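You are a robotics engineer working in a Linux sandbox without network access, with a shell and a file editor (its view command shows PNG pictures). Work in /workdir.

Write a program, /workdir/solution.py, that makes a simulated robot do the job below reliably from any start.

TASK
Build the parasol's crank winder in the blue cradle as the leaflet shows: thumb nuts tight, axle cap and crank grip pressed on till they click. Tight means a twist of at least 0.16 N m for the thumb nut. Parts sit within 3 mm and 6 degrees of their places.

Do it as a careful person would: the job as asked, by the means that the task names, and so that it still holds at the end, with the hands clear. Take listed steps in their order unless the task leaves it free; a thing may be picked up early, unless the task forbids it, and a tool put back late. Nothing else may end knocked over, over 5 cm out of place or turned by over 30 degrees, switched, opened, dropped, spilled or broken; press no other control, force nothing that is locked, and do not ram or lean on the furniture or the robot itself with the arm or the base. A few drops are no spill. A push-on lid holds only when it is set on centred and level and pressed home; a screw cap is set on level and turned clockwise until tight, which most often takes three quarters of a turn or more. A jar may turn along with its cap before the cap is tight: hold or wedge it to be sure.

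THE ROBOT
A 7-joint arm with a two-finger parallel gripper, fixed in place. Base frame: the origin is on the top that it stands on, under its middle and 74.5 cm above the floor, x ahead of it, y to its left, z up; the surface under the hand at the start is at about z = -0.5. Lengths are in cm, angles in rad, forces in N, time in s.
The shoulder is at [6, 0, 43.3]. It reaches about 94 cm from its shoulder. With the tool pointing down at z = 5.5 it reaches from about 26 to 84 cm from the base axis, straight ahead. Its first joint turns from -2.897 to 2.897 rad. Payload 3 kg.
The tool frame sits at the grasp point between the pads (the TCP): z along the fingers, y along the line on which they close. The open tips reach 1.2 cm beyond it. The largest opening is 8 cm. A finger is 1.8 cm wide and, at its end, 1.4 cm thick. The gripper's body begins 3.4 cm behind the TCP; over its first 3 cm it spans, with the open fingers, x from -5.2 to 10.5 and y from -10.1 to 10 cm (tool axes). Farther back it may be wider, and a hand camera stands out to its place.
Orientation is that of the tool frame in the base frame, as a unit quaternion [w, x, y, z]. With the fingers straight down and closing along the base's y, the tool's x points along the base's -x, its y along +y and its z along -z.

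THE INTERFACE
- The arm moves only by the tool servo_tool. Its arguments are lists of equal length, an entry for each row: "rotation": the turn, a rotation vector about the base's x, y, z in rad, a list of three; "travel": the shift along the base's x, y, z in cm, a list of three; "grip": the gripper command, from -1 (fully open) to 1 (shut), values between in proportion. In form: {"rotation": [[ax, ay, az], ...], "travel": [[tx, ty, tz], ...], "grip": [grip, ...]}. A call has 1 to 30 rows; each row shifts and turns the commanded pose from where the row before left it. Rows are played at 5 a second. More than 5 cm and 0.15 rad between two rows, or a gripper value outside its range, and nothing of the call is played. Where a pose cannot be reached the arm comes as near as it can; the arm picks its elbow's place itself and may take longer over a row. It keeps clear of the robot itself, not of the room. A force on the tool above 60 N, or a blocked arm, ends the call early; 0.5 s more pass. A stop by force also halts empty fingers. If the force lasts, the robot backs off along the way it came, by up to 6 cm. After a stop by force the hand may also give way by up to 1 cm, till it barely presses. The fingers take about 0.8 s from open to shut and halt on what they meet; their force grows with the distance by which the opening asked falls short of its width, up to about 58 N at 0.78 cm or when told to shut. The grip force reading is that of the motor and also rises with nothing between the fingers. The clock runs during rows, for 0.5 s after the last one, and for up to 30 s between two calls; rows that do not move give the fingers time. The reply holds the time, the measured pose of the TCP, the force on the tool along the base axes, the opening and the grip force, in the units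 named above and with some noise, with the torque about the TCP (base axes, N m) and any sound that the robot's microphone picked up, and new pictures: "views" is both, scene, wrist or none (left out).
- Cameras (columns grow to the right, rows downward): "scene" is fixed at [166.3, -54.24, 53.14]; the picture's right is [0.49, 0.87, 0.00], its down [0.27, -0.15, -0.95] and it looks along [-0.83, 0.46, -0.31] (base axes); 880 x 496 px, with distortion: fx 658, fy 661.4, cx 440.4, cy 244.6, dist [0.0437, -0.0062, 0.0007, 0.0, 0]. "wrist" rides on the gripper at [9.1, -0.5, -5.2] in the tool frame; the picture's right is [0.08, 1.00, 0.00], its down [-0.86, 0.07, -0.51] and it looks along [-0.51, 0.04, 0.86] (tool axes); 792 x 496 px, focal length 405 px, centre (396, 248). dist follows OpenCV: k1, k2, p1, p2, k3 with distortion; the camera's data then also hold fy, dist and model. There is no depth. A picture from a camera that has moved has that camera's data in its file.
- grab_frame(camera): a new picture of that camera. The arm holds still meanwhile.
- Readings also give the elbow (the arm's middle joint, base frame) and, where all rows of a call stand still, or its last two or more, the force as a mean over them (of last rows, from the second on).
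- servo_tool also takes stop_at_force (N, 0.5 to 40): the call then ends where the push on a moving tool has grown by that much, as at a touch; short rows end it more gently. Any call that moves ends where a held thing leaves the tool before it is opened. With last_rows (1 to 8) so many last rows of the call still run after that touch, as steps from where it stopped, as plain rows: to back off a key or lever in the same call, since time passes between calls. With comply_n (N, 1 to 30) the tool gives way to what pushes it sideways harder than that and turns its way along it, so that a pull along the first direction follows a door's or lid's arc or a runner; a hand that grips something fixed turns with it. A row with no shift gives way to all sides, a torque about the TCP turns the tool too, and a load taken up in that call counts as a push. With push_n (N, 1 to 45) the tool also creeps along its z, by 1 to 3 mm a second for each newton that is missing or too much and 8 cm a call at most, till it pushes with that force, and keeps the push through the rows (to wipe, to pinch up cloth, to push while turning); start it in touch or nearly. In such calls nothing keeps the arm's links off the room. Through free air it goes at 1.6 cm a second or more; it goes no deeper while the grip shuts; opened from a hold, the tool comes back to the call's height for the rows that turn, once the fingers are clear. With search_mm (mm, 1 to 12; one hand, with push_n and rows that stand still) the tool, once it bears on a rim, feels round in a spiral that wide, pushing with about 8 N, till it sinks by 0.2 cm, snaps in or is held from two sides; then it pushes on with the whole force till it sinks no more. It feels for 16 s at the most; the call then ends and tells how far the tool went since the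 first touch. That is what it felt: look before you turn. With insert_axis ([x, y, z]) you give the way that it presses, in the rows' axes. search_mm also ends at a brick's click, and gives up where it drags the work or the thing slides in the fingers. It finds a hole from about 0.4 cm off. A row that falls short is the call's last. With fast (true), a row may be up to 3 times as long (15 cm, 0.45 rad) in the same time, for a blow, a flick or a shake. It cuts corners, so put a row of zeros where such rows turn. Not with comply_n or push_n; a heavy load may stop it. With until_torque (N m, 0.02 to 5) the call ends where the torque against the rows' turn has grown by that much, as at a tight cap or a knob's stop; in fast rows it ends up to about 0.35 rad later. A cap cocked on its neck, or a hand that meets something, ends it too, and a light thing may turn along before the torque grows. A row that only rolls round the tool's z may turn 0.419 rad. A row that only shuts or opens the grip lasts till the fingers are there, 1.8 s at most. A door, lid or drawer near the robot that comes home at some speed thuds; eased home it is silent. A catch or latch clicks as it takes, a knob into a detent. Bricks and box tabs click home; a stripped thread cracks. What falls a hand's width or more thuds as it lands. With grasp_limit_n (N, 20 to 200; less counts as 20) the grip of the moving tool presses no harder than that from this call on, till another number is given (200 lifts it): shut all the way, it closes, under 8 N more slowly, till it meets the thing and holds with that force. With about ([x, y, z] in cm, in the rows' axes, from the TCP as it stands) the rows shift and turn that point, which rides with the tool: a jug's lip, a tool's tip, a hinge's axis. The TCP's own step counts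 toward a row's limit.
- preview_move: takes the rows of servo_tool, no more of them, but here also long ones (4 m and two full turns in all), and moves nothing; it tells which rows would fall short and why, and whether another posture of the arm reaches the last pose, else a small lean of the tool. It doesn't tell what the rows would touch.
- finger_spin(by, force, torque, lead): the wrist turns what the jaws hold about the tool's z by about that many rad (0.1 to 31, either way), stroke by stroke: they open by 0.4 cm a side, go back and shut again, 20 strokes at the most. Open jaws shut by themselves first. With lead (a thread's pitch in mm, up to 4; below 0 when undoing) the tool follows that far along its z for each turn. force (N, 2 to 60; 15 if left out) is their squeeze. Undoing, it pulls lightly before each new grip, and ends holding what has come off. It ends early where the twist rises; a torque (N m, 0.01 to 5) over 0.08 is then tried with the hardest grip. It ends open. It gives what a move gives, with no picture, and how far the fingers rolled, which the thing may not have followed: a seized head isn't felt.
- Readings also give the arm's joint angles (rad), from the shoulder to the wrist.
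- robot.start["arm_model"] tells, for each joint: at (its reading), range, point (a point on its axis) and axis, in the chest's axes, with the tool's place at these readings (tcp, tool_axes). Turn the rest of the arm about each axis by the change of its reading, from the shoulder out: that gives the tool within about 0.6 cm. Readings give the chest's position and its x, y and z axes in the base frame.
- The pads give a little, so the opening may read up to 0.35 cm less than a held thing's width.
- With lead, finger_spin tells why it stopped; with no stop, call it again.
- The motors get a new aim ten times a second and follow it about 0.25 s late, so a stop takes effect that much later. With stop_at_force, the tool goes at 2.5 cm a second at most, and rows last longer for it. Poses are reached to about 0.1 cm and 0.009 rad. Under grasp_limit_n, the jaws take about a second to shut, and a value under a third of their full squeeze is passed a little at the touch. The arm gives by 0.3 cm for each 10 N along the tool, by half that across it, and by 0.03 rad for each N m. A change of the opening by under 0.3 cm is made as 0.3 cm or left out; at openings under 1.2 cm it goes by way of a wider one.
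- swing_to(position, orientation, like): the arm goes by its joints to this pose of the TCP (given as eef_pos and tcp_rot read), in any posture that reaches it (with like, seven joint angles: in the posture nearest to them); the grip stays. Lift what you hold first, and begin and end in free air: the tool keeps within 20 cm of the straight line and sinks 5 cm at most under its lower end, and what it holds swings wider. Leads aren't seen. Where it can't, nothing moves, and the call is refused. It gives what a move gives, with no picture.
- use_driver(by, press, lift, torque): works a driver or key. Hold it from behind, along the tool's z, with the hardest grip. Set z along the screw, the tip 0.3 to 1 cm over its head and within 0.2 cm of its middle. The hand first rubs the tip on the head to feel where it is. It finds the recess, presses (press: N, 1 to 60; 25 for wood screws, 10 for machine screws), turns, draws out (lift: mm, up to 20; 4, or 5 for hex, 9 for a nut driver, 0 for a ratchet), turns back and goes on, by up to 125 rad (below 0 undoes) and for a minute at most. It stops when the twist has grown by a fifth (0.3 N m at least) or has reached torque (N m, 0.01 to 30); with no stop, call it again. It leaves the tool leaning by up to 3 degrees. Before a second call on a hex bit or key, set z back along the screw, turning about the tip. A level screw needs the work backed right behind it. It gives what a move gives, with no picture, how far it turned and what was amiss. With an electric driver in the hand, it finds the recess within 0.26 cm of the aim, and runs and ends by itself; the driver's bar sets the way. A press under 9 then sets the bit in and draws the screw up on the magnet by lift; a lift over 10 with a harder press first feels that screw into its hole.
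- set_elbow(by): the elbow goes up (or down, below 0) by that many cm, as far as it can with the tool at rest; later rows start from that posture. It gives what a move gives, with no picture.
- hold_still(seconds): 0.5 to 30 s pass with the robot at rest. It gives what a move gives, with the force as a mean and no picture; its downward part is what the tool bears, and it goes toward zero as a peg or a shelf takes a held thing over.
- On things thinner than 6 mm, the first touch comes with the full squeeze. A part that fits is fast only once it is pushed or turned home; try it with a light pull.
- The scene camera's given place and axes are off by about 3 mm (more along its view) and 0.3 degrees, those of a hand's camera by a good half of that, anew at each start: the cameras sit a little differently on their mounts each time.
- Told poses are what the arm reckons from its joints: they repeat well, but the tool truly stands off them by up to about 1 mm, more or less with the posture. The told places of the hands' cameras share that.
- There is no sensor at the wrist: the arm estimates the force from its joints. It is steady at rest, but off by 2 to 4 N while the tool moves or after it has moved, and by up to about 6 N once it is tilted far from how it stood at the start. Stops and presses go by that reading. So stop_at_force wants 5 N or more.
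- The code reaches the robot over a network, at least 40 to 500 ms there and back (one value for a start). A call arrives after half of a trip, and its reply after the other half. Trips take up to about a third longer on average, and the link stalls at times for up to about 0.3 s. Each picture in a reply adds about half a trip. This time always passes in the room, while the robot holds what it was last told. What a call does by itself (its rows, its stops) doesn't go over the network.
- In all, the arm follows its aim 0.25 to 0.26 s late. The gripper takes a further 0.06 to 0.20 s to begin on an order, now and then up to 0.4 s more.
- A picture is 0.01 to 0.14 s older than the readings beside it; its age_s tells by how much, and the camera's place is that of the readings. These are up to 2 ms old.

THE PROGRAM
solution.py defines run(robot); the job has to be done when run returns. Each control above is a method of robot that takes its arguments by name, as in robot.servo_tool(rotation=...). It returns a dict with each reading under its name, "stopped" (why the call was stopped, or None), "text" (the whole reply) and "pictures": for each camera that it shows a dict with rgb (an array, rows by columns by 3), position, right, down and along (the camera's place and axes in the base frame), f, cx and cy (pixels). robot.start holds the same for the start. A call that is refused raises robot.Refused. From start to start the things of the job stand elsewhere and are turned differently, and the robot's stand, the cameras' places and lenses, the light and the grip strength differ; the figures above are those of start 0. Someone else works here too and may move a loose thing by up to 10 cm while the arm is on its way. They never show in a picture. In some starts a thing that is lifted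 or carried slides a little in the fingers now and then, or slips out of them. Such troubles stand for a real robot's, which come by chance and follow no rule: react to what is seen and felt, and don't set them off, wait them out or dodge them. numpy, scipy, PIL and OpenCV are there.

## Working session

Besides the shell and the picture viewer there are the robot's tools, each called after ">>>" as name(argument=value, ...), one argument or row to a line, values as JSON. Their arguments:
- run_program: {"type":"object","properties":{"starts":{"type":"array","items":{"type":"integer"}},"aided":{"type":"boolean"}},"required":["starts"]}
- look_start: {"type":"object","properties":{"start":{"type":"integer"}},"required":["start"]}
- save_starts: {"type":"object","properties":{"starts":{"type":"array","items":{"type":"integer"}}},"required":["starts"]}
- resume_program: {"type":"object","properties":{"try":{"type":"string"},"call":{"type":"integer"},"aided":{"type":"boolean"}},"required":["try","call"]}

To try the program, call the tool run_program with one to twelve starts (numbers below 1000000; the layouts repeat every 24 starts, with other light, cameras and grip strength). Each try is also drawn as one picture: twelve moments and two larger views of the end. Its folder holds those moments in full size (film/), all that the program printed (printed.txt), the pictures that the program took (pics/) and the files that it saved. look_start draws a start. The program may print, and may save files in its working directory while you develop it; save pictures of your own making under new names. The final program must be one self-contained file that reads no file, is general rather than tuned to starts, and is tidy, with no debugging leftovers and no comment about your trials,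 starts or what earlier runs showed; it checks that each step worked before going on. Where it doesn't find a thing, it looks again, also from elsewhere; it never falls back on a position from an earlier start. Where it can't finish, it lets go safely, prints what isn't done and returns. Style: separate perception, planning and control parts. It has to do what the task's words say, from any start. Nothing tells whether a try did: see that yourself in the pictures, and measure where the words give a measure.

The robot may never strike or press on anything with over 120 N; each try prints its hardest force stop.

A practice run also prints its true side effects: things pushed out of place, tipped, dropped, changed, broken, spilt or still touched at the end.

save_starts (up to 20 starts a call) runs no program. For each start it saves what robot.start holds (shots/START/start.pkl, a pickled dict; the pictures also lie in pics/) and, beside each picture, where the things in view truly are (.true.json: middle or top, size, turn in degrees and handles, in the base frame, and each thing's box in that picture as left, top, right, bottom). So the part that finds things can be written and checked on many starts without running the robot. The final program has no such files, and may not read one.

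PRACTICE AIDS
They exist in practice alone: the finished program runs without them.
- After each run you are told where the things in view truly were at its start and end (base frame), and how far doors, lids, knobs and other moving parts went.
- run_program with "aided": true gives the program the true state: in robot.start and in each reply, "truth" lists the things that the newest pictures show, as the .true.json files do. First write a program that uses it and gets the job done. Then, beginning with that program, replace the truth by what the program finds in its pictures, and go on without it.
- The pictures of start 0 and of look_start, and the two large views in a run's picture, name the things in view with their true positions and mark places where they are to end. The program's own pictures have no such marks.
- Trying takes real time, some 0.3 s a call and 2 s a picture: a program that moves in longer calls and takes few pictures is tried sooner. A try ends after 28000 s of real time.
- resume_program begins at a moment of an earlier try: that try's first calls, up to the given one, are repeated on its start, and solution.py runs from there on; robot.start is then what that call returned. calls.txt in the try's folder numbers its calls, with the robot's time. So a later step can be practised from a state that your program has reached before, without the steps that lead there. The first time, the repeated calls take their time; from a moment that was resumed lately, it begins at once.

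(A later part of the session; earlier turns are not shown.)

```bash
cd /workdir && diff dev/final_v4.py dev/final_v5.py
```

```text
760a761,767
> def measure_fitted(body, views, others):
>     """A round part of the winder, which may have shifted by its play; as it was, if it isn't seen well."""
>     fit = Fit(body, views, leeway(shift=0.2, height=0.2, tilt=0.04 * (body.shape is GRIP), turn=0), others,
>               tolerances=(7, 5, 4, 3, 2, 1.2, 0.8, 0.6))
>     return fit.body if fit.support > 0.35 else body
> 
> 
1504a1512
>         self.slide = SLIDE  # how far it may slide down and still hang in the fingers
1535,1541d1542
<     def slide(self):
<         """How far what is held may slide down and still hang in the fingers: the axle, all the way to its top."""
<         if self.held and self.held.shape is AXLE:
<             return float(np.linalg.norm(self.held(AXLE.high * UP))) + PAD_MIDDLE + PAD_HALF
<         return SLIDE
< 
<     @property
1951c1952,1953
< SWING_ALLOWED = 2.5 * DEG
---
> HOOD_SET_BACK = 0.12  # within its play on the studs, so that the axle leans against the crank's droop
> GRIP_OFFSETS_ALLOWED = (0.13, 0.16, 0.19, 0.22)  # at first, and after each nudge
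2022a2025
>         arm.slide = np.linalg.norm(arm.held(AXLE.high * UP)) + PAD_MIDDLE + PAD_HALF if body.shape is AXLE else SLIDE
2039a2043,2049
>     def lower(self, depth):
>         """Lowers the held part until it touches, by little more than this depth, and leaves it there."""
>         arm, scene = self.arm, self.scene
>         arm.feel(arm.aim.shifted(-(depth + 0.3) * UP), 8)
>         body = self.release()
>         scene.replace(body, body.moved_to(body.pose.shifted(UP * (scene.table - body.lowest))))
> 
2043,2045c2053,2054
<         tool = self.travel_to_any(tool.shifted(height * UP) for tool in tools)
<         self.arm.feel(tool.shifted(-(height + 0.3) * UP), 8)
<         self.release()
---
>         self.travel_to_any(tool.shifted(height * UP) for tool in tools)
>         self.lower(height)
2071,2075c2080,2089
<         for body in arm.load:
<             grasp = Grasp(arm.held.pose.inv, arm.opening, 0, 0)
<             handy = (goal @ grasp.hold for _, goal in self.ways_aside(body, [grasp]))
<             anyhow = self.planner.lettings_go(body, arm.hull, np.array(self.places), self.relief())
<             self.put_down(itertools.islice(itertools.chain(handy, anyhow), 12))
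---
>         if not arm.held:
>             return
>         body, grasp = arm.load[0], Grasp(arm.held.pose.inv, arm.opening, 0, 0)
>         if arm.hold_lost and not self.relief().beneath(body(body.shape.bulk)).any():
>             self.lower(body.lowest - self.scene.table)
>             return
>         arm.slide = max(arm.slide, min(body.radius, 6))  # there is no telling how it hangs now
>         handy = (goal @ grasp.hold for _, goal in self.ways_aside(body, [grasp]))
>         anyhow = self.planner.lettings_go(body, arm.hull, np.array(self.places), self.relief())
>         self.put_down(itertools.islice(itertools.chain(handy, anyhow), 12))
2201,2205c2215,2229
<     def straighten_crank(self):
<         """Gives whether the crank lies along the case; if not, turns it back by its grip."""
<         arm, scene = self.arm, self.scene
<         crank, grip = scene.fixed(CRANK), scene.fixed(GRIP)
<         swing = wrap(crank.pose.yaw - scene.fixed(CASE).pose.yaw)
---
>     def grip_offset(self):
>         """Measures how far the grip stands off its place as seen from above, by the thumb nut beneath it."""
>         scene, case = self.scene, self.scene.fixed(CASE)
>         grip, nut = scene.fixed(GRIP), [body for body in scene.built if body.shape is NUT][-1]
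>         views = self.look_around(grip.pose.t, 16, 2, side=case.pose.yaw)
>         if not views:
>             raise Trouble("it can't be seen from close by")
>         self.refresh(CRANK, views)
>         grip, nut = [scene.replace(body, measure_fitted(body, views, scene.around(body))) for body in (grip, nut)]
>         place = nut.middle + case.pose.R[:, 0] * case.scale * (AXLE_AT[0] + CRANK_THROW - STUDS_AT[1][0])
>         return (grip.middle - place) * (1, 1, 0)
> 
>     def nudge_grip(self, shift):
>         """Takes the grip between the fingers and shifts it a little."""
>         arm, scene, grip = self.arm, self.scene, self.scene.fixed(GRIP)
2207,2208c2231,2232
<         if abs(swing) < SWING_ALLOWED or not grasps:
<             return abs(swing) < SWING_ALLOWED
---
>         if not grasps:
>             raise Trouble("the fingers can't get at its grip")
2213c2237
<         arm.follow([tool.turned(-swing * UP, about=crank.pose.t)], stride=0.2)
---
>         arm.settle(tool.shifted(shift), within=0.04, tries=2)
2216,2217c2240,2248
<         scene.replace(grip, grip.moved_to(grip.pose.turned(-swing * UP, about=crank.pose.t)))
<         self.refresh(CRANK, self.look_around(crank.middle, 16, 2))
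---
>         scene.replace(grip, grip.moved_to(grip.pose.shifted(shift)))
> 
>     def straighten_crank(self):
>         """Nudges the crank within its play until its grip stands over its place; gives whether it does."""
>         for allowed in GRIP_OFFSETS_ALLOWED:
>             offset = self.grip_offset()
>             if np.linalg.norm(offset) < allowed:
>                 return True
>             self.nudge_grip(-offset)
2235a2267,2268
>             if step.shape is HOOD:
>                 self.arm.settle(self.arm.pose.shifted(-HOOD_SET_BACK * goal.R[:, 0]), tries=2)
2246c2279
<     def persist(self, name, attempt, *arguments):
---
>     def persist(self, name, attempt, *arguments, tries=TRIES):
2248c2281
<         for _ in range(TRIES):
---
>         for _ in range(tries):
2263c2296
<         self.persist("crank's turn", self.straighten_crank)
---
>         self.persist("crank's turn", self.straighten_crank, tries=3)
```

>>> run_program(
  starts=[12019,12010,12007,12006,12003,12013],
)

```text
start 12019: the program ran to its end; ended at 1407 s after 779 calls; force stops 0; side effects: none; picture: runs/075_start12019/film.png
truly, at the start (base frame, cm): green winder case middle [56.5, -6.0, 2.4], turned -33.0 degrees; brass bush middle [30.5, 2.8, 0.0], turned -44.0 degrees; hex axle middle [67.2, -23.7, 3.6], turned 139.0 degrees; cord spool middle [53.2, 4.3, 0.1], turned -61.0 degrees; ratchet wheel middle [64.0, -43.1, 0.0], turned -173.0 degrees; red pawl middle [48.0, -28.8, -0.1], turned -162.0 degrees; green hood middle [45.2, 11.5, 1.6], turned 137.0 degrees; brass bush middle [38.6, 5.1, 0.0], turned 46.0 degrees; crank arm middle [59.4, -32.2, 0.7], turned -69.0 degrees; thumb nut middle [34.1, -17.7, 0.0], turned 144.0 degrees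; thumb nut middle [32.7, -2.7, 0.0], turned 3.0 degrees; red axle cap middle [30.2, 14.1, 0.1], turned -22.0 degrees; crank grip middle [28.5, -6.5, 0.4], turned 22.0 degrees; wooden axle block middle [67.2, -23.7, 0.6], turned -53.0 degrees; leaflet middle [72.5, 6.2, 13.0], turned -42.0 degrees
truly, at the end (base frame, cm): green winder case middle [48.4, -11.0, 3.2], turned -44.0 degrees; green hood middle [48.4, -10.9, 3.7], turned -44.0 degrees; brass bush middle [48.0, -10.5, 5.9], turned -3.0 degrees; crank arm middle [49.6, -12.2, 7.8], turned -44.0 degrees; thumb nut middle [52.2, -14.7, 5.8], turned 61.0 degrees; thumb nut middle [44.6, -7.3, 5.8], turned -67.0 degrees; red axle cap middle [48.0, -10.6, 8.3], turned -50.0 degrees; crank grip middle [51.5, -14.1, 9.0], turned -169.0 degrees; wooden axle block middle [67.2, -23.7, 0.6], turned -53.0 degrees; leaflet middle [72.5, 6.2, 13.0], turned -42.0 degrees
spool: it slipped out of the fingers
first thumb nut: it is tight, at 0.25 N m
second thumb nut: it is tight, at 0.30 N m
axle cap: it has clicked
crank grip: it slipped out of the fingers
crank grip: it has clicked
The winder is built.

start 12010: the program ran to its end; ended at 1165 s after 689 calls; force stops 0; side effects: none; picture: runs/075_start12010/film.png
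truly, at the start (base frame, cm): green winder case middle [82.1, 36.5, 2.8], turned 85.0 degrees; brass bush middle [44.6, 29.0, 0.3], turned 178.0 degrees; hex axle middle [69.6, 37.7, 4.0], turned 89.0 degrees; cord spool middle [55.6, 40.4, 0.4], turned -146.0 degrees; ratchet wheel middle [71.3, 17.0, 0.2], turned -63.0 degrees; red pawl middle [61.5, 16.0, 0.1], turned -177.0 degrees; green hood middle [28.2, 37.2, 2.0], turned 66.0 degrees; brass bush middle [44.6, 36.1, 0.3], turned -119.0 degrees; crank arm middle [76.8, 19.8, 1.0], turned -57.0 degrees; thumb nut middle [70.8, 24.5, 0.2], turned -147.0 degrees; thumb nut middle [62.4, 35.0, 0.2], turned -94.0 degrees; red axle cap middle [71.3, 11.8, 0.3], turned 48.0 degrees; crank grip middle [25.9, 24.7, 0.7], turned 153.0 degrees
truly, at the end (base frame, cm): green winder case middle [56.7, 24.5, 3.6], turned 5.0 degrees; green hood middle [56.6, 24.5, 4.2], turned 4.0 degrees; brass bush middle [56.1, 24.4, 6.5], turned -115.0 degrees; crank arm middle [58.6, 24.7, 8.5], turned 6.0 degrees; thumb nut middle [62.2, 25.0, 6.3], turned 122.0 degrees; thumb nut middle [51.2, 24.1, 6.3], turned -87.0 degrees; red axle cap middle [56.1, 24.5, 9.0], turned 67.0 degrees; crank grip middle [61.3, 25.0, 9.8], turned -75.0 degrees; wooden axle block middle [69.6, 37.7, 0.9], turned -5.0 degrees
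pawl: something has moved
first thumb nut: it is tight, at 0.23 N m
second thumb nut: it is tight, at 0.27 N m
axle cap: it has clicked
crank grip: it has clicked
The winder is built.

start 12007: the program ran to its end; ended at 1555 s after 828 calls; force stops 0; side effects: none; picture: runs/075_start12007/film.png
truly, at the start (base frame, cm): green winder case middle [37.1, 4.9, 3.4], turned 147.0 degrees; brass bush middle [11.1, 32.0, 0.6], turned -11.0 degrees; hex axle middle [34.8, 54.9, 4.7], turned 173.0 degrees; cord spool middle [36.5, 17.8, 0.8], turned -12.0 degrees; ratchet wheel middle [22.3, 17.3, 0.6], turned -53.0 degrees; red pawl middle [36.3, 63.5, 0.5], turned -100.0 degrees; green hood middle [24.0, 76.6, 2.5], turned 171.0 degrees; brass bush middle [14.6, 37.9, 0.6], turned 131.0 degrees; crank arm middle [62.2, 47.2, 1.4], turned -61.0 degrees; thumb nut middle [51.1, 55.2, 0.6], turned -76.0 degrees; thumb nut middle [20.0, 42.5, 0.6], turned 67.0 degrees; red axle cap middle [20.0, 25.8, 0.7], turned 166.0 degrees; crank grip middle [42.5, 47.7, 1.1], turned -134.0 degrees
truly, at the end (base frame, cm): green winder case middle [30.4, 35.7, 4.2], turned 55.0 degrees; green hood middle [30.3, 35.6, 4.9], turned 54.0 degrees; brass bush middle [29.9, 35.1, 7.3], turned 30.0 degrees; crank arm middle [31.4, 37.2, 9.5], turned 55.0 degrees; thumb nut middle [26.9, 30.8, 7.2], turned -156.0 degrees; thumb nut middle [33.8, 40.5, 7.2], turned 13.0 degrees; red axle cap middle [29.9, 35.1, 10.0], turned -143.0 degrees; crank grip middle [33.1, 39.7, 10.8], turned -28.0 degrees; leaflet middle [5.5, 50.4, 13.5], turned 61.0 degrees; wooden axle block middle [34.8, 54.9, 1.3], turned 75.0 degrees
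ratchet wheel: it slipped out of the fingers
first thumb nut: it is tight, at 0.30 N m
second thumb nut: it slipped out of the fingers
second thumb nut: it is tight, at 0.27 N m
axle cap: it has clicked
crank grip: it has clicked
The winder is built.

start 12006: the program ran to its end; ended at 1074 s after 729 calls; force stops 0; side effects: none; picture: runs/075_start12006/film.png
truly, at the start (base frame, cm): green winder case middle [15.7, 33.4, 2.4], turned 26.0 degrees; brass bush middle [40.3, 10.5, -0.2], turned -112.0 degrees; hex axle middle [66.2, 33.5, 3.7], turned 58.0 degrees; cord spool middle [38.4, 34.0, -0.1], turned 167.0 degrees; ratchet wheel middle [37.4, 0.8, -0.2], turned -125.0 degrees; red pawl middle [59.4, 12.8, -0.3], turned 165.0 degrees; green hood middle [84.3, 19.3, 1.6], turned -179.0 degrees; brass bush middle [71.5, 13.3, -0.2], turned -167.0 degrees; crank arm middle [52.8, 16.3, 0.5], turned -4.0 degrees; thumb nut middle [32.2, 23.2, -0.2], turned 129.0 degrees; thumb nut middle [66.3, 25.5, -0.2], turned 28.0 degrees; red axle cap middle [21.2, 9.6, -0.1], turned -7.0 degrees; crank grip middle [52.2, 34.7, 0.2], turned -27.0 degrees; wooden axle block middle [66.2, 33.5, 0.4], turned 2.0 degrees; leaflet middle [50.2, 55.7, 13.0], turned 3.0 degrees
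truly, at the end (base frame, cm): green winder case middle [49.7, 25.3, 3.2], turned 1.0 degrees; brass bush middle [49.1, 25.3, 6.2], turned -114.0 degrees; green hood middle [49.6, 25.3, 3.8], turned 1.0 degrees; crank arm middle [51.5, 25.3, 8.2], turned 2.0 degrees; thumb nut middle [55.3, 25.4, 6.0], turned 111.0 degrees; thumb nut middle [44.0, 25.1, 6.0], turned 16.0 degrees; red axle cap middle [49.1, 25.3, 8.7], turned 128.0 degrees; crank grip middle [54.4, 25.5, 9.5], turned -49.0 degrees; wooden axle block middle [66.2, 33.5, 0.4], turned 2.0 degrees; leaflet middle [50.2, 55.7, 13.0], turned 3.0 degrees
first thumb nut: it is tight, at 0.40 N m
second thumb nut: it is tight, at 0.39 N m
axle cap: it has clicked
crank grip: it slipped out of the fingers
crank grip: it has clicked
The winder is built.

start 12003: the program ran to its end; ended at 1292 s after 685 calls; force stops 0; side effects: none; picture: runs/075_start12003/film.png
truly, at the start (base frame, cm): green winder case middle [41.9, -18.9, 2.8], turned 141.0 degrees; brass bush middle [51.3, 42.5, 0.2], turned 44.0 degrees; hex axle middle [44.7, 0.4, 4.0], turned 67.0 degrees; cord spool middle [24.0, 13.4, 0.3], turned 167.0 degrees; ratchet wheel middle [62.2, 44.8, 0.2], turned -62.0 degrees; red pawl middle [37.4, 34.9, 0.1], turned 14.0 degrees; green hood middle [74.0, 43.6, 2.0], turned -174.0 degrees; brass bush middle [56.4, 17.3, 0.2], turned 122.0 degrees; crank arm middle [32.9, 30.7, 0.9], turned 36.0 degrees; thumb nut middle [40.6, 45.7, 0.2], turned -96.0 degrees; thumb nut middle [27.7, 22.3, 0.2], turned -150.0 degrees; red axle cap middle [65.2, 33.9, 0.3], turned -76.0 degrees; crank grip middle [49.5, 35.7, 0.6], turned -161.0 degrees; wooden axle block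 middle [44.7, 0.4, 0.8], turned -139.0 degrees; leaflet middle [71.1, 2.9, 13.8], turned -126.0 degrees
truly, at the end (base frame, cm): green winder case middle [47.1, 20.5, 3.6], turned -126.0 degrees; green hood middle [47.1, 20.6, 4.2], turned -126.0 degrees; brass bush middle [47.4, 21.0, 6.5], turned 2.0 degrees; crank arm middle [45.9, 19.0, 8.5], turned -128.0 degrees; thumb nut middle [43.8, 16.0, 6.4], turned 127.0 degrees; thumb nut middle [50.4, 25.0, 6.4], turned 83.0 degrees; red axle cap middle [47.4, 21.0, 9.1], turned 166.0 degrees; crank grip middle [44.2, 16.8, 9.8], turned -62.0 degrees; wooden axle block middle [44.7, 0.4, 0.8], turned -139.0 degrees; leaflet middle [71.1, 2.9, 13.8], turned -126.0 degrees
hood: a move ended early (out of reach)
first thumb nut: it is tight, at 0.27 N m
second thumb nut: it is tight, at 0.33 N m
axle cap: it has clicked
crank grip: it has clicked
The winder is built.

start 12013: the program ran to its end; ended at 1114 s after 672 calls; force stops 0; side effects: none; picture: runs/075_start12013/film.png
truly, at the start (base frame, cm): green winder case middle [77.2, 22.0, 3.3], turned 103.0 degrees; brass bush middle [42.4, 36.8, 0.6], turned 34.0 degrees; hex axle middle [58.3, 31.6, 4.7], turned -154.0 degrees; cord spool middle [11.3, 37.6, 0.7], turned -26.0 degrees; ratchet wheel middle [35.6, 8.2, 0.5], turned -167.0 degrees; red pawl middle [44.0, 3.2, 0.4], turned 4.0 degrees; green hood middle [22.6, 28.7, 2.5], turned 104.0 degrees; brass bush middle [54.6, 15.2, 0.6], turned -48.0 degrees; crank arm middle [49.4, 10.2, 1.3], turned 31.0 degrees; thumb nut middle [30.3, 17.1, 0.5], turned 179.0 degrees; thumb nut middle [45.2, 32.3, 0.5], turned 8.0 degrees; red axle cap middle [19.4, 10.8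, 0.6], turned 46.0 degrees; crank grip middle [71.4, 42.2, 1.0], turned 138.0 degrees; leaflet middle [37.6, 51.4, 13.7], turned 7.0 degrees; wooden axle block middle [58.3, 31.6, 1.2], turned 47.0 degrees
truly, at the end (base frame, cm): green winder case middle [43.7, 22.1, 4.2], turned 7.0 degrees; brass bush middle [43.0, 22.0, 7.3], turned 39.0 degrees; green hood middle [43.6, 22.1, 4.8], turned 6.0 degrees; crank arm middle [45.5, 22.3, 9.5], turned 7.0 degrees; thumb nut middle [49.6, 22.8, 7.2], turned -34.0 degrees; thumb nut middle [37.7, 21.4, 7.2], turned 164.0 degrees; red axle cap middle [42.9, 22.0, 10.1], turned -1.0 degrees; crank grip middle [48.5, 22.7, 10.9], turned -15.0 degrees; wooden axle block middle [58.3, 31.5, 1.2], turned 47.0 degrees; leaflet middle [37.6, 51.4, 13.7], turned 7.0 degrees
first thumb nut: it is tight, at 0.35 N m
second thumb nut: it is tight, at 0.22 N m
axle cap: it has clicked
crank grip: it has clicked
The winder is built.
```

```bash
cd /workdir; OMP_NUM_THREADS=1 OPENBLAS_NUM_THREADS=1 timeout 550 python3 dev/v62.py 075; cat dev/v61.py | head -80
```

```text
start  case xy | hood xy | cap xy | grip xyz norm | crank norm droop swing | support
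12003 -0.3 0.6 -0.3 -0.5 -0.7 0.2 0.9 -1.4 -1.7 2.3 1.7 4.0 -2.3 0.6 0.6
12006 -0.4 -0.5 0.4 0.3 -0.5 -0.1 1.3 0.3 -1.5 2.0 1.3 -0.0 -0.5 0.5 0.5
12007 0.6 -0.1 -1.3 -0.5 -1.0 -0.1 -0.2 0.2 -1.7 1.8 0.8 2.8 0.5 0.6 0.7
12010 -0.4 -0.3 -1.0 -0.5 0.2 -0.6 1.3 1.0 -1.6 2.3 1.3 3.8 2.3 0.6 0.7
12013 0.5 0.1 -1.0 0.1 -1.9 0.0 -0.7 0.7 -1.6 1.9 1.9 3.4 0.9 0.6 0.7
12019 0.9 -0.0 -0.4 0.5 -1.0 -0.2 0.5 -0.2 -1.7 1.8 1.1 3.5 0.2 0.6 0.7
mean [ 0.1 -0.1 -0.6 -0.1 -0.8 -0.1  0.5  0.1 -1.6  2.   1.4  2.9  0.2  0.6  0.7]
sd [0.5 0.3 0.6 0.4 0.6 0.2 0.7 0.8 0.1 0.2 0.4 1.4 1.4 0.  0.1]
grip x,z ~ hood x [0.79 1.  ] [ 0.1  -1.58]
exec(open('/workdir/dev/lib.py').read())
import glob
LAY=pickle.load(open('dev/layouts.pkl','rb'))
# case, hood, bush, crank, nut(-x), nut(+x), cap, grip  (x y z yaw)
D={9611:"48.3 -30.1 3.4 -48;48.3 -30.1 4.0 -47;47.9 -29.7 6.1 0;49.4 -31.4 8.0 -49;44.8 -26.2 6.0 0;51.8 -33.9 6.0 0;47.9 -29.7 8.5 0;51.1 -33.4 9.2 0",
9612:"49.8 -19.9 3.4 -42;49.7 -19.8 4.1 -42;49.3 -19.4 6.6 0;51.3 -21.1 8.8 -41;45.3 -15.8 6.4 0;54.3 -23.9 6.4 0;49.3 -19.4 9.3 0;53.6 -23.1 10.2 0",
9615:"38.0 18.3 3.6 7;38.0 18.3 4.3 7;37.5 18.2 6.6 0;39.9 18.5 8.6 6;32.5 17.6 6.4 0;43.6 19.0 6.4 0;37.4 18.2 9.1 0;42.7 18.8 9.9 0",
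9617:"31.4 34.6 3.8 -105;31.3 34.6 4.3 -105;31.5 35.2 6.5 0;30.9 32.9 8.5 -106;32.8 39.7 6.4 0;30.0 29.5 6.4 0;31.6 35.2 9.0 0;30.1 30.4 9.7 0",
9619:"48.4 -11.0 3.2 -44;48.4 -11.0 3.7 -45;48.0 -10.7 5.9 0;49.7 -12.4 7.8 -45;44.6 -7.3 5.8 0;52.1 -14.7 5.8 0;48.1 -10.7 8.3 0;51.6 -14.3 9.0 0",
9622:"54.8 -18.6 3.1 -37;54.8 -18.6 3.7 -37;54.3 -18.3 6.0 0;56.2 -19.7 8.0 -38;50.5 -15.3 5.8 0;59.2 -21.8 5.8 0;54.3 -18.2 8.5 0;58.3 -21.4 9.2 0",
9601:"47.7 13.8 4.2 -150;47.7 13.8 4.8 -151;48.3 14.1 7.4 0;45.9 12.8 9.5 -151;52.9 16.7 7.2 0;42.5 10.8 7.2 0;48.3 14.1 10.1 0;43.3 11.3 10.9 0",
9604:"47.3 22.4 3.4 2;47.3 22.4 4.1 2;46.7 22.4 6.6 0;49.3 22.5 8.7 2;41.3 22.2 6.4 0;53.2 22.6 6.4 0;46.6 22.4 9.3 0;52.3 22.6 10.1 0",
9607:"30.4 35.7 4.2 55;30.5 35.6 4.9 55;30.1 35.1 7.3 0;31.6 37.4 9.5 56;27.0 30.8 7.2 0;33.7 40.6 7.2 0;30.1 35.2 10.0 0;33.3 39.9 10.8 0",
9608:"50.3 26.7 3.8 -135;50.4 26.7 4.4 -135;50.9 27.2 6.7 0;49.1 25.4 8.8 -135;54.3 30.6 6.6 0;46.4 22.7 6.6 0;50.9 27.2 9.3 0;47.1 23.4 10.0 0",
9610:"56.8 24.6 3.6 4;56.9 24.5 4.2 4;56.3 24.5 6.5 0;58.7 24.7 8.5 3;51.2 24.2 6.3 0;62.3 25.0 6.3 0;56.3 24.5 9.0 0;61.5 24.8 9.8 0",
9613:"43.7 22.0 4.2 7;43.6 22.0 4.8 6;43.0 21.9 7.4 0;45.6 22.2 9.5 8;37.7 21.3 7.2 0;49.6 22.8 7.2 0;43.0 21.9 10.1 0;48.6 22.6 10.9 0"}
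nom=[(HOOD,0,1.4),(BUSH,-.6,5.5),(CRANK,-.6,6.9),(NUT,-5.6,5.4),(NUT,5.6,5.4),(CAP,-.6,7.9),(GRIP,4.6,7.9)]
ims=[]
for st,s in D.items():
    A=np.array([r.split() for r in s.split(';')],float); sc=[t for t in LAY[st%24] if 'case' in t['name']][0]['size'][0]/13.6
    case=Body(CASE,Pose.at(*A[0,:3],A[0,3]*DEG)@Pose(t=-sc*CASE.middle),sc)
    print(st,'mm off:',[round(10*float(np.linalg.norm(case(sh.middle+(x,0,z))-a[:3])),1) for (sh,x,z),a in zip(nom,A[1:])],'deg',A[1,3]-A[0,3],A[3,3]-A[0,3])
    pawl=Body(PAWL,case.pose@Pose(t=sc*np.array([*PAWL_AT,3.61])),sc); best=None
    for f in sorted(glob.glob(f'runs/07[12]_start{st}/pics/*_wrist.json'),key=lambda f:int(f.split('/')[-1].split('_')[0])):
        p=json.load(open(f))
        if np.linalg.norm(pawl.middle-p['position'])>20 or angle_between(pawl.middle-p['position'],p['along'])>0.5: continue
        p['rgb']=cv2.imread(f[:-4]+'png')[...,::-1]; v=View(p,Mount())
        if paint_share(pawl,[v])>0.6 and paint_share(Body(SPOOL,case.pose@Pose(t=sc*np.array([-.6,0,2])),sc),[v])>0.1: best=v
    ims.append(label(overlay(best,[pawl],size=320,centre=case((1,0,4)),half=5.5/best.pixel_size(pawl.middle),dots=False),str(st)) if best else np.zeros((320,320,3),np.uint8))
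cv2.imwrite('view/inner.png',np.vstack([np.hstack(ims[i:i+4]) for i in (0,4,8)]))
ends=[cv2.resize(cv2.imread(glob.glob(f'runs/07[12]_start{st}/film.png')[0])[410:590,960:1280],(400,225),interpolation=cv2.INTER_CUBIC) for st in D]
cv2.imwrite('view/ends.png',np.vstack([np.hstack([label(e,str(s)) for e,s in zip(ends[i:i+4],list(D)[i:i+4])]) for i in (0,4,8)]))
```

View /workdir/runs/075_start12003/film.png

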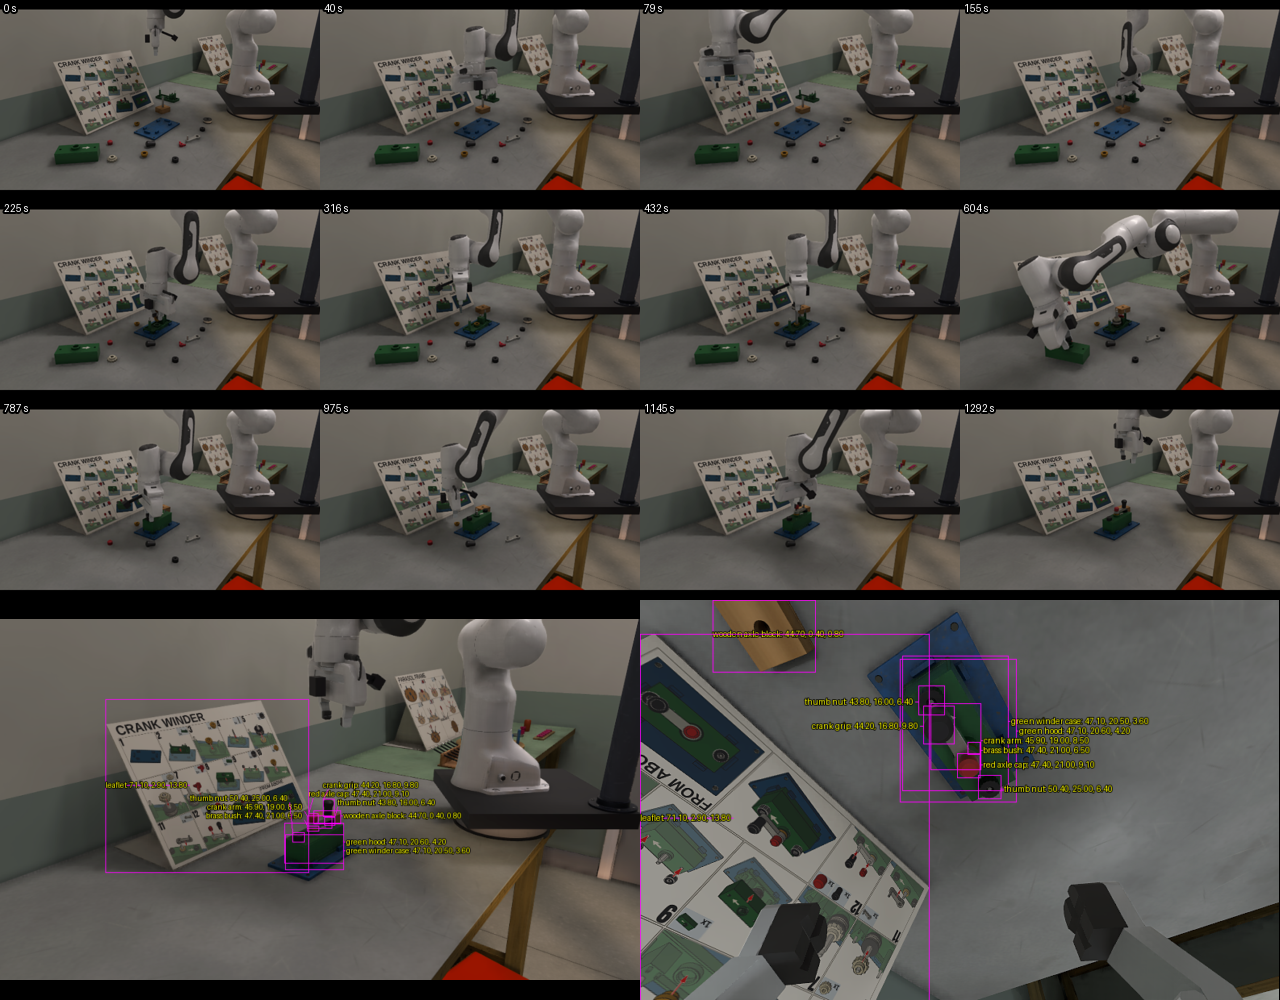

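>>> run_program(
  starts=[12000,12004,12008,12014,12017,12020],
)

```text
start 12000: the program ran to its end; ended at 1706 s after 1075 calls; force stops 0; side effects: none; picture: runs/076_start12000/film.png
truly, at the start (base frame, cm): green winder case middle [85.3, -0.9, 2.8], turned -65.0 degrees; brass bush middle [34.5, 18.6, 0.2], turned 53.0 degrees; hex axle middle [75.0, 16.3, 4.0], turned -59.0 degrees; cord spool middle [51.2, 1.6, 0.3], turned 104.0 degrees; ratchet wheel middle [39.9, 28.4, 0.1], turned 32.0 degrees; red pawl middle [37.5, 9.7, 0.0], turned 21.0 degrees; green hood middle [58.5, 25.3, 1.9], turned 148.0 degrees; brass bush middle [31.0, 37.0, 0.2], turned 158.0 degrees; crank arm middle [63.5, -0.2, 0.9], turned -163.0 degrees; thumb nut middle [70.4, 0.4, 0.1], turned -105.0 degrees; thumb nut middle [85.8, 24.0, 0.1], turned 89.0 degrees; red axle cap middle [56.1, 0.4, 0.2], turned -128.0 degrees; crank grip middle [45.6, 17.3, 0.6], turned -98.0 degrees; wooden axle block middle [75.0, 16.3, 0.8], turned -28.0 degrees
truly, at the end (base frame, cm): green winder case middle [57.6, 12.3, 3.6], turned -3.0 degrees; brass bush middle [34.5, 18.6, 0.2], turned 53.0 degrees; hex axle middle [57.1, 12.3, 5.0], turned -64.0 degrees; green hood middle [57.5, 12.3, 4.2], turned -3.0 degrees; crank arm middle [63.5, -0.2, 0.9], turned -163.0 degrees; thumb nut middle [52.0, 12.6, 6.4], turned -41.0 degrees; thumb nut middle [103.5, -19.8, 0.6], turned -68.0 degrees; red axle cap middle [56.1, 0.4, 0.2], turned -128.0 degrees; crank grip middle [45.6, 17.3, 0.6], turned -98.0 degrees; leaflet middle [60.9, 42.5, 12.1], turned -2.0 degrees; wooden axle block middle [75.0, 16.3, 0.8], turned -28.0 degrees
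first thumb nut: it is tight, at 0.23 N m
second thumb nut: it slipped out of the fingers
second thumb nut: it was not found
second thumb nut: it is not where it was seen
second thumb nut: it was not found
second thumb nut: it is not where it was seen
second thumb nut: it is not where it was seen
second thumb nut: it was not found
second thumb nut: it was not found
second thumb nut: it is not where it was seen
second thumb nut: it was not found
second thumb nut: it is not where it was seen
second thumb nut: it is not where it was seen
second thumb nut: it was not found
second thumb nut: it is not where it was seen
Stopped: gave up on the second thumb nut. Not fitted: ['second thumb nut', 'upper bush', 'crank arm', 'axle cap', 'crank grip']

start 12004: the program ran to its end; ended at 1262 s after 697 calls; force stops 0; side effects: none; picture: runs/076_start12004/film.png
truly, at the start (base frame, cm): green winder case middle [62.9, 9.4, 2.6], turned 66.0 degrees; brass bush middle [33.3, 33.8, -0.2], turned -86.0 degrees; hex axle middle [61.0, 37.6, 3.9], turned -25.0 degrees; cord spool middle [41.7, 38.3, -0.1], turned -42.0 degrees; ratchet wheel middle [11.3, 26.2, -0.2], turned 138.0 degrees; red pawl middle [53.3, 7.0, -0.3], turned -176.0 degrees; green hood middle [34.6, 5.3, 1.7], turned -69.0 degrees; brass bush middle [52.6, 38.4, -0.2], turned 64.0 degrees; crank arm middle [44.2, 30.2, 0.6], turned -178.0 degrees; thumb nut middle [61.5, 27.9, -0.2], turned -79.0 degrees; thumb nut middle [18.9, 29.2, -0.2], turned 55.0 degrees; red axle cap middle [65.2, -3.0, -0.1], turned 83.0 degrees; crank grip middle [73.4, 36.8, 0.3], turned -48.0 degrees; leaflet middle [46.9, 53.1, 11.4], turned -1.0 degrees; wooden axle block middle [61.0, 37.6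, 0.5], turned 3.0 degrees
truly, at the end (base frame, cm): green winder case middle [47.2, 22.3, 3.4], turned 2.0 degrees; green hood middle [47.1, 22.3, 4.1], turned 2.0 degrees; brass bush middle [46.5, 22.3, 6.6], turned 63.0 degrees; crank arm middle [49.0, 22.3, 8.7], turned 3.0 degrees; thumb nut middle [53.1, 22.5, 6.4], turned 83.0 degrees; thumb nut middle [41.2, 22.1, 6.4], turned 106.0 degrees; red axle cap middle [46.4, 22.2, 9.3], turned 93.0 degrees; crank grip middle [52.0, 22.5, 10.1], turned -46.0 degrees; wooden axle block middle [61.0, 37.6, 0.5], turned 3.0 degrees; leaflet middle [46.9, 53.1, 11.4], turned -1.0 degrees
first thumb nut: it is tight, at 0.51 N m
second thumb nut: it is tight, at 0.27 N m
axle cap: it has clicked
crank grip: it has clicked
The winder is built.

start 12008: the program ran to its end; ended at 1234 s after 751 calls; force stops 0; side effects: none; picture: runs/076_start12008/film.png
truly, at the start (base frame, cm): green winder case middle [69.0, 29.8, 3.0], turned 134.0 degrees; brass bush middle [58.0, 57.6, 0.4], turned 64.0 degrees; hex axle middle [43.0, 10.6, 4.2], turned 3.0 degrees; cord spool middle [40.6, 37.0, 0.5], turned -60.0 degrees; ratchet wheel middle [57.8, 46.5, 0.4], turned -36.0 degrees; red pawl middle [22.5, 4.2, 0.3], turned -126.0 degrees; green hood middle [48.3, -4.1, 2.2], turned -35.0 degrees; brass bush middle [74.6, 41.2, 0.4], turned 26.0 degrees; crank arm middle [57.8, 14.0, 1.1], turned -62.0 degrees; thumb nut middle [32.5, 18.7, 0.4], turned -125.0 degrees; thumb nut middle [40.8, 18.7, 0.4], turned -103.0 degrees; red axle cap middle [76.8, 44.7, 0.5], turned 138.0 degrees; crank grip middle [68.6, 51.2, 0.8], turned 150.0 degrees; wooden axle block middle [43.0, 10.6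, 1.0], turned -139.0 degrees; leaflet middle [77.6, 10.7, 13.1], turned -134.0 degrees
truly, at the end (base frame, cm): green winder case middle [50.3, 26.7, 3.8], turned -135.0 degrees; green hood middle [50.2, 26.7, 4.4], turned -135.0 degrees; brass bush middle [50.7, 27.1, 6.8], turned -103.0 degrees; crank arm middle [49.0, 25.4, 8.8], turned -135.0 degrees; thumb nut middle [46.3, 22.8, 6.6], turned -81.0 degrees; thumb nut middle [54.3, 30.7, 6.6], turned 36.0 degrees; red axle cap middle [50.7, 27.1, 9.3], turned 4.0 degrees; crank grip middle [47.0, 23.4, 10.0], turned -27.0 degrees; wooden axle block middle [43.0, 10.6, 1.0], turned -139.0 degrees; leaflet middle [77.6, 10.7, 13.1], turned -134.0 degrees
first thumb nut: it is tight, at 0.60 N m
second thumb nut: it is tight, at 0.46 N m
axle cap: it has clicked
crank grip: it has clicked
The winder is built.

start 12014: the program ran to its end; ended at 1456 s after 735 calls; force stops 0; side effects: none; picture: runs/076_start12014/film.png
truly, at the start (base frame, cm): green winder case middle [32.1, -28.7, 3.3], turned -175.0 degrees; brass bush middle [25.3, -21.2, 0.6], turned 32.0 degrees; hex axle middle [45.0, -51.4, 4.6], turned -53.0 degrees; cord spool middle [14.0, -22.2, 0.7], turned -18.0 degrees; ratchet wheel middle [17.0, -29.0, 0.6], turned -128.0 degrees; red pawl middle [35.5, -59.3, 0.4], turned -49.0 degrees; green hood middle [40.9, -70.3, 2.4], turned -38.0 degrees; brass bush middle [24.1, -36.6, 0.6], turned -46.0 degrees; crank arm middle [33.8, -78.1, 1.3], turned -107.0 degrees; thumb nut middle [20.9, -48.6, 0.6], turned -177.0 degrees; thumb nut middle [42.8, -42.7, 0.6], turned 153.0 degrees; red axle cap middle [6.6, -30.2, 0.7], turned 160.0 degrees; crank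 grip middle [16.9, -35.8, 1.0], turned -58.0 degrees
truly, at the end (base frame, cm): green winder case middle [29.4, -47.0, 4.1], turned -78.0 degrees; green hood middle [29.3, -47.0, 4.8], turned -78.0 degrees; brass bush middle [29.2, -46.3, 7.3], turned -109.0 degrees; crank arm middle [29.8, -48.9, 9.4], turned -78.0 degrees; thumb nut middle [30.6, -52.8, 7.1], turned 64.0 degrees; thumb nut middle [28.2, -41.2, 7.1], turned 28.0 degrees; red axle cap middle [29.2, -46.4, 9.9], turned 61.0 degrees; crank grip middle [30.4, -51.8, 10.7], turned -173.0 degrees; wooden axle block middle [45.0, -51.4, 1.2], turned -91.0 degrees
first thumb nut: it is tight, at 0.30 N m
second thumb nut: it is tight, at 0.41 N m
axle cap: it has clicked
crank grip: it has clicked
The winder is built.

start 12017: the program ran to its end; ended at 1081 s after 711 calls; force stops 0; side effects: none; picture: runs/076_start12017/film.png
truly, at the start (base frame, cm): green winder case middle [53.1, 61.6, 3.0], turned 174.0 degrees; brass bush middle [25.5, 3.4, 0.6], turned 47.0 degrees; hex axle middle [33.5, 19.9, 4.2], turned 108.0 degrees; cord spool middle [23.0, 33.8, 0.7], turned 134.0 degrees; ratchet wheel middle [42.2, 35.2, 0.5], turned -12.0 degrees; red pawl middle [41.7, 40.0, 0.4], turned 84.0 degrees; green hood middle [43.9, -6.6, 2.2], turned 65.0 degrees; brass bush middle [13.5, 32.5, 0.6], turned -37.0 degrees; crank arm middle [20.2, 15.0, 1.2], turned -31.0 degrees; thumb nut middle [41.8, 45.5, 0.5], turned -142.0 degrees; thumb nut middle [38.0, 29.6, 0.5], turned -53.0 degrees; red axle cap middle [24.3, 40.3, 0.6], turned 108.0 degrees; crank grip middle [21.0, 52.1, 1.0], turned -145.0 degrees
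truly, at the end (base frame, cm): green winder case middle [31.4, 34.6, 3.8], turned -105.0 degrees; brass bush middle [31.6, 35.2, 6.5], turned -41.0 degrees; green hood middle [31.4, 34.6, 4.3], turned -105.0 degrees; crank arm middle [31.0, 32.9, 8.5], turned -105.0 degrees; thumb nut middle [30.1, 29.4, 6.4], turned -124.0 degrees; thumb nut middle [32.7, 39.7, 6.4], turned 81.0 degrees; red axle cap middle [31.6, 35.2, 8.9], turned 112.0 degrees; crank grip middle [30.3, 30.3, 9.7], turned -19.0 degrees; wooden axle block middle [33.5, 19.9, 1.1], turned -80.0 degrees; leaflet middle [56.2, 23.9, 13.8], turned -105.0 degrees
first thumb nut: it is tight, at 0.33 N m
second thumb nut: it is tight, at 0.31 N m
axle cap: it has clicked
crank grip: it has clicked
The winder is built.

start 12020: the program ran to its end; ended at 1176 s after 728 calls; force stops 0; side effects: none; picture: runs/076_start12020/film.png
truly, at the start (base frame, cm): green winder case middle [36.9, -12.6, 3.2], turned -124.0 degrees; brass bush middle [65.2, 13.9, 0.5], turned -57.0 degrees; hex axle middle [56.2, 4.7, 4.6], turned 119.0 degrees; cord spool middle [34.0, 29.1, 0.6], turned 151.0 degrees; ratchet wheel middle [65.0, 21.6, 0.5], turned 45.0 degrees; red pawl middle [63.3, 40.1, 0.4], turned -106.0 degrees; green hood middle [83.5, 36.0, 2.4], turned 38.0 degrees; brass bush middle [48.1, 31.8, 0.5], turned 65.0 degrees; crank arm middle [45.4, -0.2, 1.3], turned -157.0 degrees; thumb nut middle [36.7, 21.9, 0.5], turned 8.0 degrees; thumb nut middle [43.1, 23.9, 0.5], turned -8.0 degrees; red axle cap middle [54.4, 41.6, 0.6], turned 94.0 degrees; crank grip middle [33.1, 9.2, 0.9], turned 83.0 degrees; wooden axle block middle [56.2, 4.7, 1.2], turned -116.0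 degrees; leaflet middle [70.6, -2.4, 12.9], turned -136.0 degrees
truly, at the end (base frame, cm): green winder case middle [49.8, 19.4, 4.1], turned -134.0 degrees; green hood middle [49.8, 19.5, 4.7], turned -134.0 degrees; brass bush middle [50.3, 19.9, 7.2], turned -74.0 degrees; crank arm middle [48.6, 18.1, 9.4], turned -134.0 degrees; thumb nut middle [53.9, 23.7, 7.1], turned -155.0 degrees; thumb nut middle [45.7, 15.1, 7.1], turned 135.0 degrees; red axle cap middle [50.4, 20.0, 9.9], turned -32.0 degrees; crank grip middle [46.5, 15.9, 10.7], turned -53.0 degrees; wooden axle block middle [56.2, 4.7, 1.2], turned -116.0 degrees; leaflet middle [70.6, -2.4, 12.9], turned -136.0 degrees
first thumb nut: it is tight, at 0.25 N m
second thumb nut: it is tight, at 0.36 N m
axle cap: it has clicked
crank grip: it has clicked
The winder is built.
```

```bash
cd /workdir; cp -r src dev/src_v5; ls runs/076_start12000 | head; cat dev/brief; cat dev/v62.py | head -40; grep -n -i -E "left the|thud|slip|leaves" runs/076_start12000/calls.txt | cut -c1-300 | head
```

```text
calls.txt
film
film.png
pics
printed.txt
solution.py
#!/usr/bin/env python3
# condensed log: only unusual lines
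import sys,re,glob,os
def num(s): return [float(x) for x in re.findall(r'-?\d+\.?\d*',s)]
for a in sys.argv[1:]:
  for d in sorted(glob.glob('/workdir/runs/%03d*'%int(a))):
    if not os.path.exists(d+'/log.txt'): continue
    print('##',os.path.basename(d)); step=''; shown=True; prev=''; asides={}
    for l in open(d+'/log.txt'):
        l=l.rstrip(); m=re.match(r'\[\d+ p\d+\] +(\S+) (.*)',l); show=True
        if m:
            k,r=m.groups(); v=num(r)
            if k=='=====':
                name=r.split(' STATE')[0]; step='' if 'survey' in l else l; shown=not step; prev=name; continue
            if k=="search": show=bool(step) or "None" in r or v[0]<0.44
            elif k=='cradle': show=v[0]<0.6
            elif k=='measure': show=v[1]<0.45 or max(map(abs,v[2:5]))>0.25
            elif k=='direct': show=False
            elif k=='aside': l=l[:l.index('aside')+5]+' tilt %.0f'%v[6]; asides[prev]=asides.get(prev,0)+1; show=asides[prev]>1
            elif k=='closed': show=not -0.36<v[0]-v[1]<0.1 or max(map(abs,v[2:5]))>0.15
            elif k=='down': show=abs(v[2])>0.2
            elif k=='held': show=v[0]<0.42 or max(map(abs,v[2:5]))>0.2 or max(map(abs,v[5:7]))>2
            elif k=='host': show=v[0]<0.36 or max(map(abs,v[2:5]))>0.16 or max(map(abs,v[5:8]))>2
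            elif k=='lowered': show=False; low=l
            elif k=='searched': l=low+' | '+l
            elif k=='twirled': show=v[1]<12 or abs(v[0]-0.6)>0.15
            elif k=='check': show=v[1]<0.42 or max(map(abs,v[9:12]))>0.16
            elif k=='press': show='False' in r
            elif k=='push': show=False
            elif k=='tighten': show=0.12<v[1]<0.22 or v[1]>0.5
            elif k=='swing': show=abs(v[0])>2
        if l.startswith('real'): show=False
        if show:
            if not shown: l=step.split('=====')[1].replace('STATE','S')+': '+l; shown=True
            print(re.sub(r'(?<![0-9])0\.','.',re.sub(r' +',' ',l).replace('[ ','[').replace(' ]',']'))[:190])
    for l in open(d+'/calls_log.txt'):
        m=re.search(r'heard: (\w+)|leant.*|passed its limit',l)
        if m: print('  call',l.split()[0],m.group(0),end=';')
    print()
exec(open('/workdir/dev/lib.py').read())
import glob, multiprocessing as mp
cv2.setNumThreads(1)
LAY=pickle.load(open('dev/layouts.pkl','rb'))
nom=[(CASE,0,0),(HOOD,0,1.4),(NUT,-5.6,5.4),(NUT,5.6,5.4),(BUSH,-.6,5.5),(CRANK,-.6,6.9),(CAP,-.6,7.9),(GRIP,4.6,7.9)]
def one(d):
    st=int(d.split('start')[1]); m=Mount(); V=[]
    fs=sorted(glob.glob(d+'/pics/*_wrist.json'),key=lambda f:int(f.split('/')[-1].split('_')[0]))
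    for f in fs[2:10]+fs[-2:]:
        p=json.load(open(f)); p['rgb']=cv2.imread(f[:-4]+'png')[...,::-1]; v=View(p,m); v.tool=v.told@Pose.at(z=8); V.append(v)
    S,E=V[:-2],V[-2:]
    c=find_cradle(S,-0.5)
    for _ in range(4): c=Fit(c,S,leeway(height=0.5,size=0.05),mount=m,tolerances=(6,4,3,2,1.2,.8,.6)).body
    sc=[t for t in LAY[st%24] if 'case' in t['name']][0]['size'][0]/13.6
    best=None
    for flip in (0,np.pi):
        cr=c.moved_to(c.pose@Pose.at(yaw=flip)); B=[Body(s,cr.pose@Pose(t=sc*np.array([x,0,z+0.8])),sc) for s,x,z in nom]
        f=Fit(B[5],E,leeway(shift=.2,height=.2,turn=.05,tilt=.04),B[:5]+B[6:],tolerances=(8,6,4,3,2,1.2,.8,.6))
        if not best or f.support>best[0]: best=f.support,[cr]+B
    B=best[1]; sup=[0]*9
    for rep in range(2):
        for i,b in enumerate(B):
            f=Fit(b,E,leeway(shift=.2,height=.2,turn=.04 if b.shape.folds else 0,tilt=.04*(b.shape in (CRANK,GRIP))),B[:i]+B[i+1:],tolerances=(7,5,4,3,2,1.2,.8,.6)[3*rep:]); B[i]=f.body; sup[i]=f.support
    cr,case,hood,n1,n2,bush,crank,cap,grip=B
    ref=Body(CASE,Pose.at(*(n1.pose.t+n2.pose.t)[:2]/2,hood.pose.t[2]-1.4*sc,np.arctan2(*(n2.pose.t-n1.pose.t)[1::-1])),sc)
    off=lambda b,k:10*(ref.pose.inv(b.middle)-sc*(b.shape.middle+(nom[k][1],0,nom[k][2])))
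    r=rotation_vector((ref.pose.inv@crank.pose).R)/DEG
    return st,np.r_[10*cr.pose.inv(ref.pose.t)[:2],off(hood,1)[:2],off(cap,6)[:2],off(grip,7),np.linalg.norm(off(grip,7)),np.linalg.norm(off(crank,5)),r[1:],sup[6],sup[8]]
if __name__=='__main__':
    R=mp.Pool(4).map(one,sorted(sum((glob.glob('runs/%s_*'%a) for a in sys.argv[1:]),[])))
    print('start  case xy | hood xy | cap xy | grip xyz norm | crank norm droop swing | support')
    for st,r in R: print(st,' '.join('%.1f'%x for x in r))
    A=np.array([r for _,r in R]); print('mean',A.mean(0).round(1)); print('sd',A.std(0).round(1))
    print('grip x,z ~ hood x',np.polyfit(A[:,2],A[:,6],1).round(2),np.polyfit(A[:,2],A[:,8],1).round(2))
```

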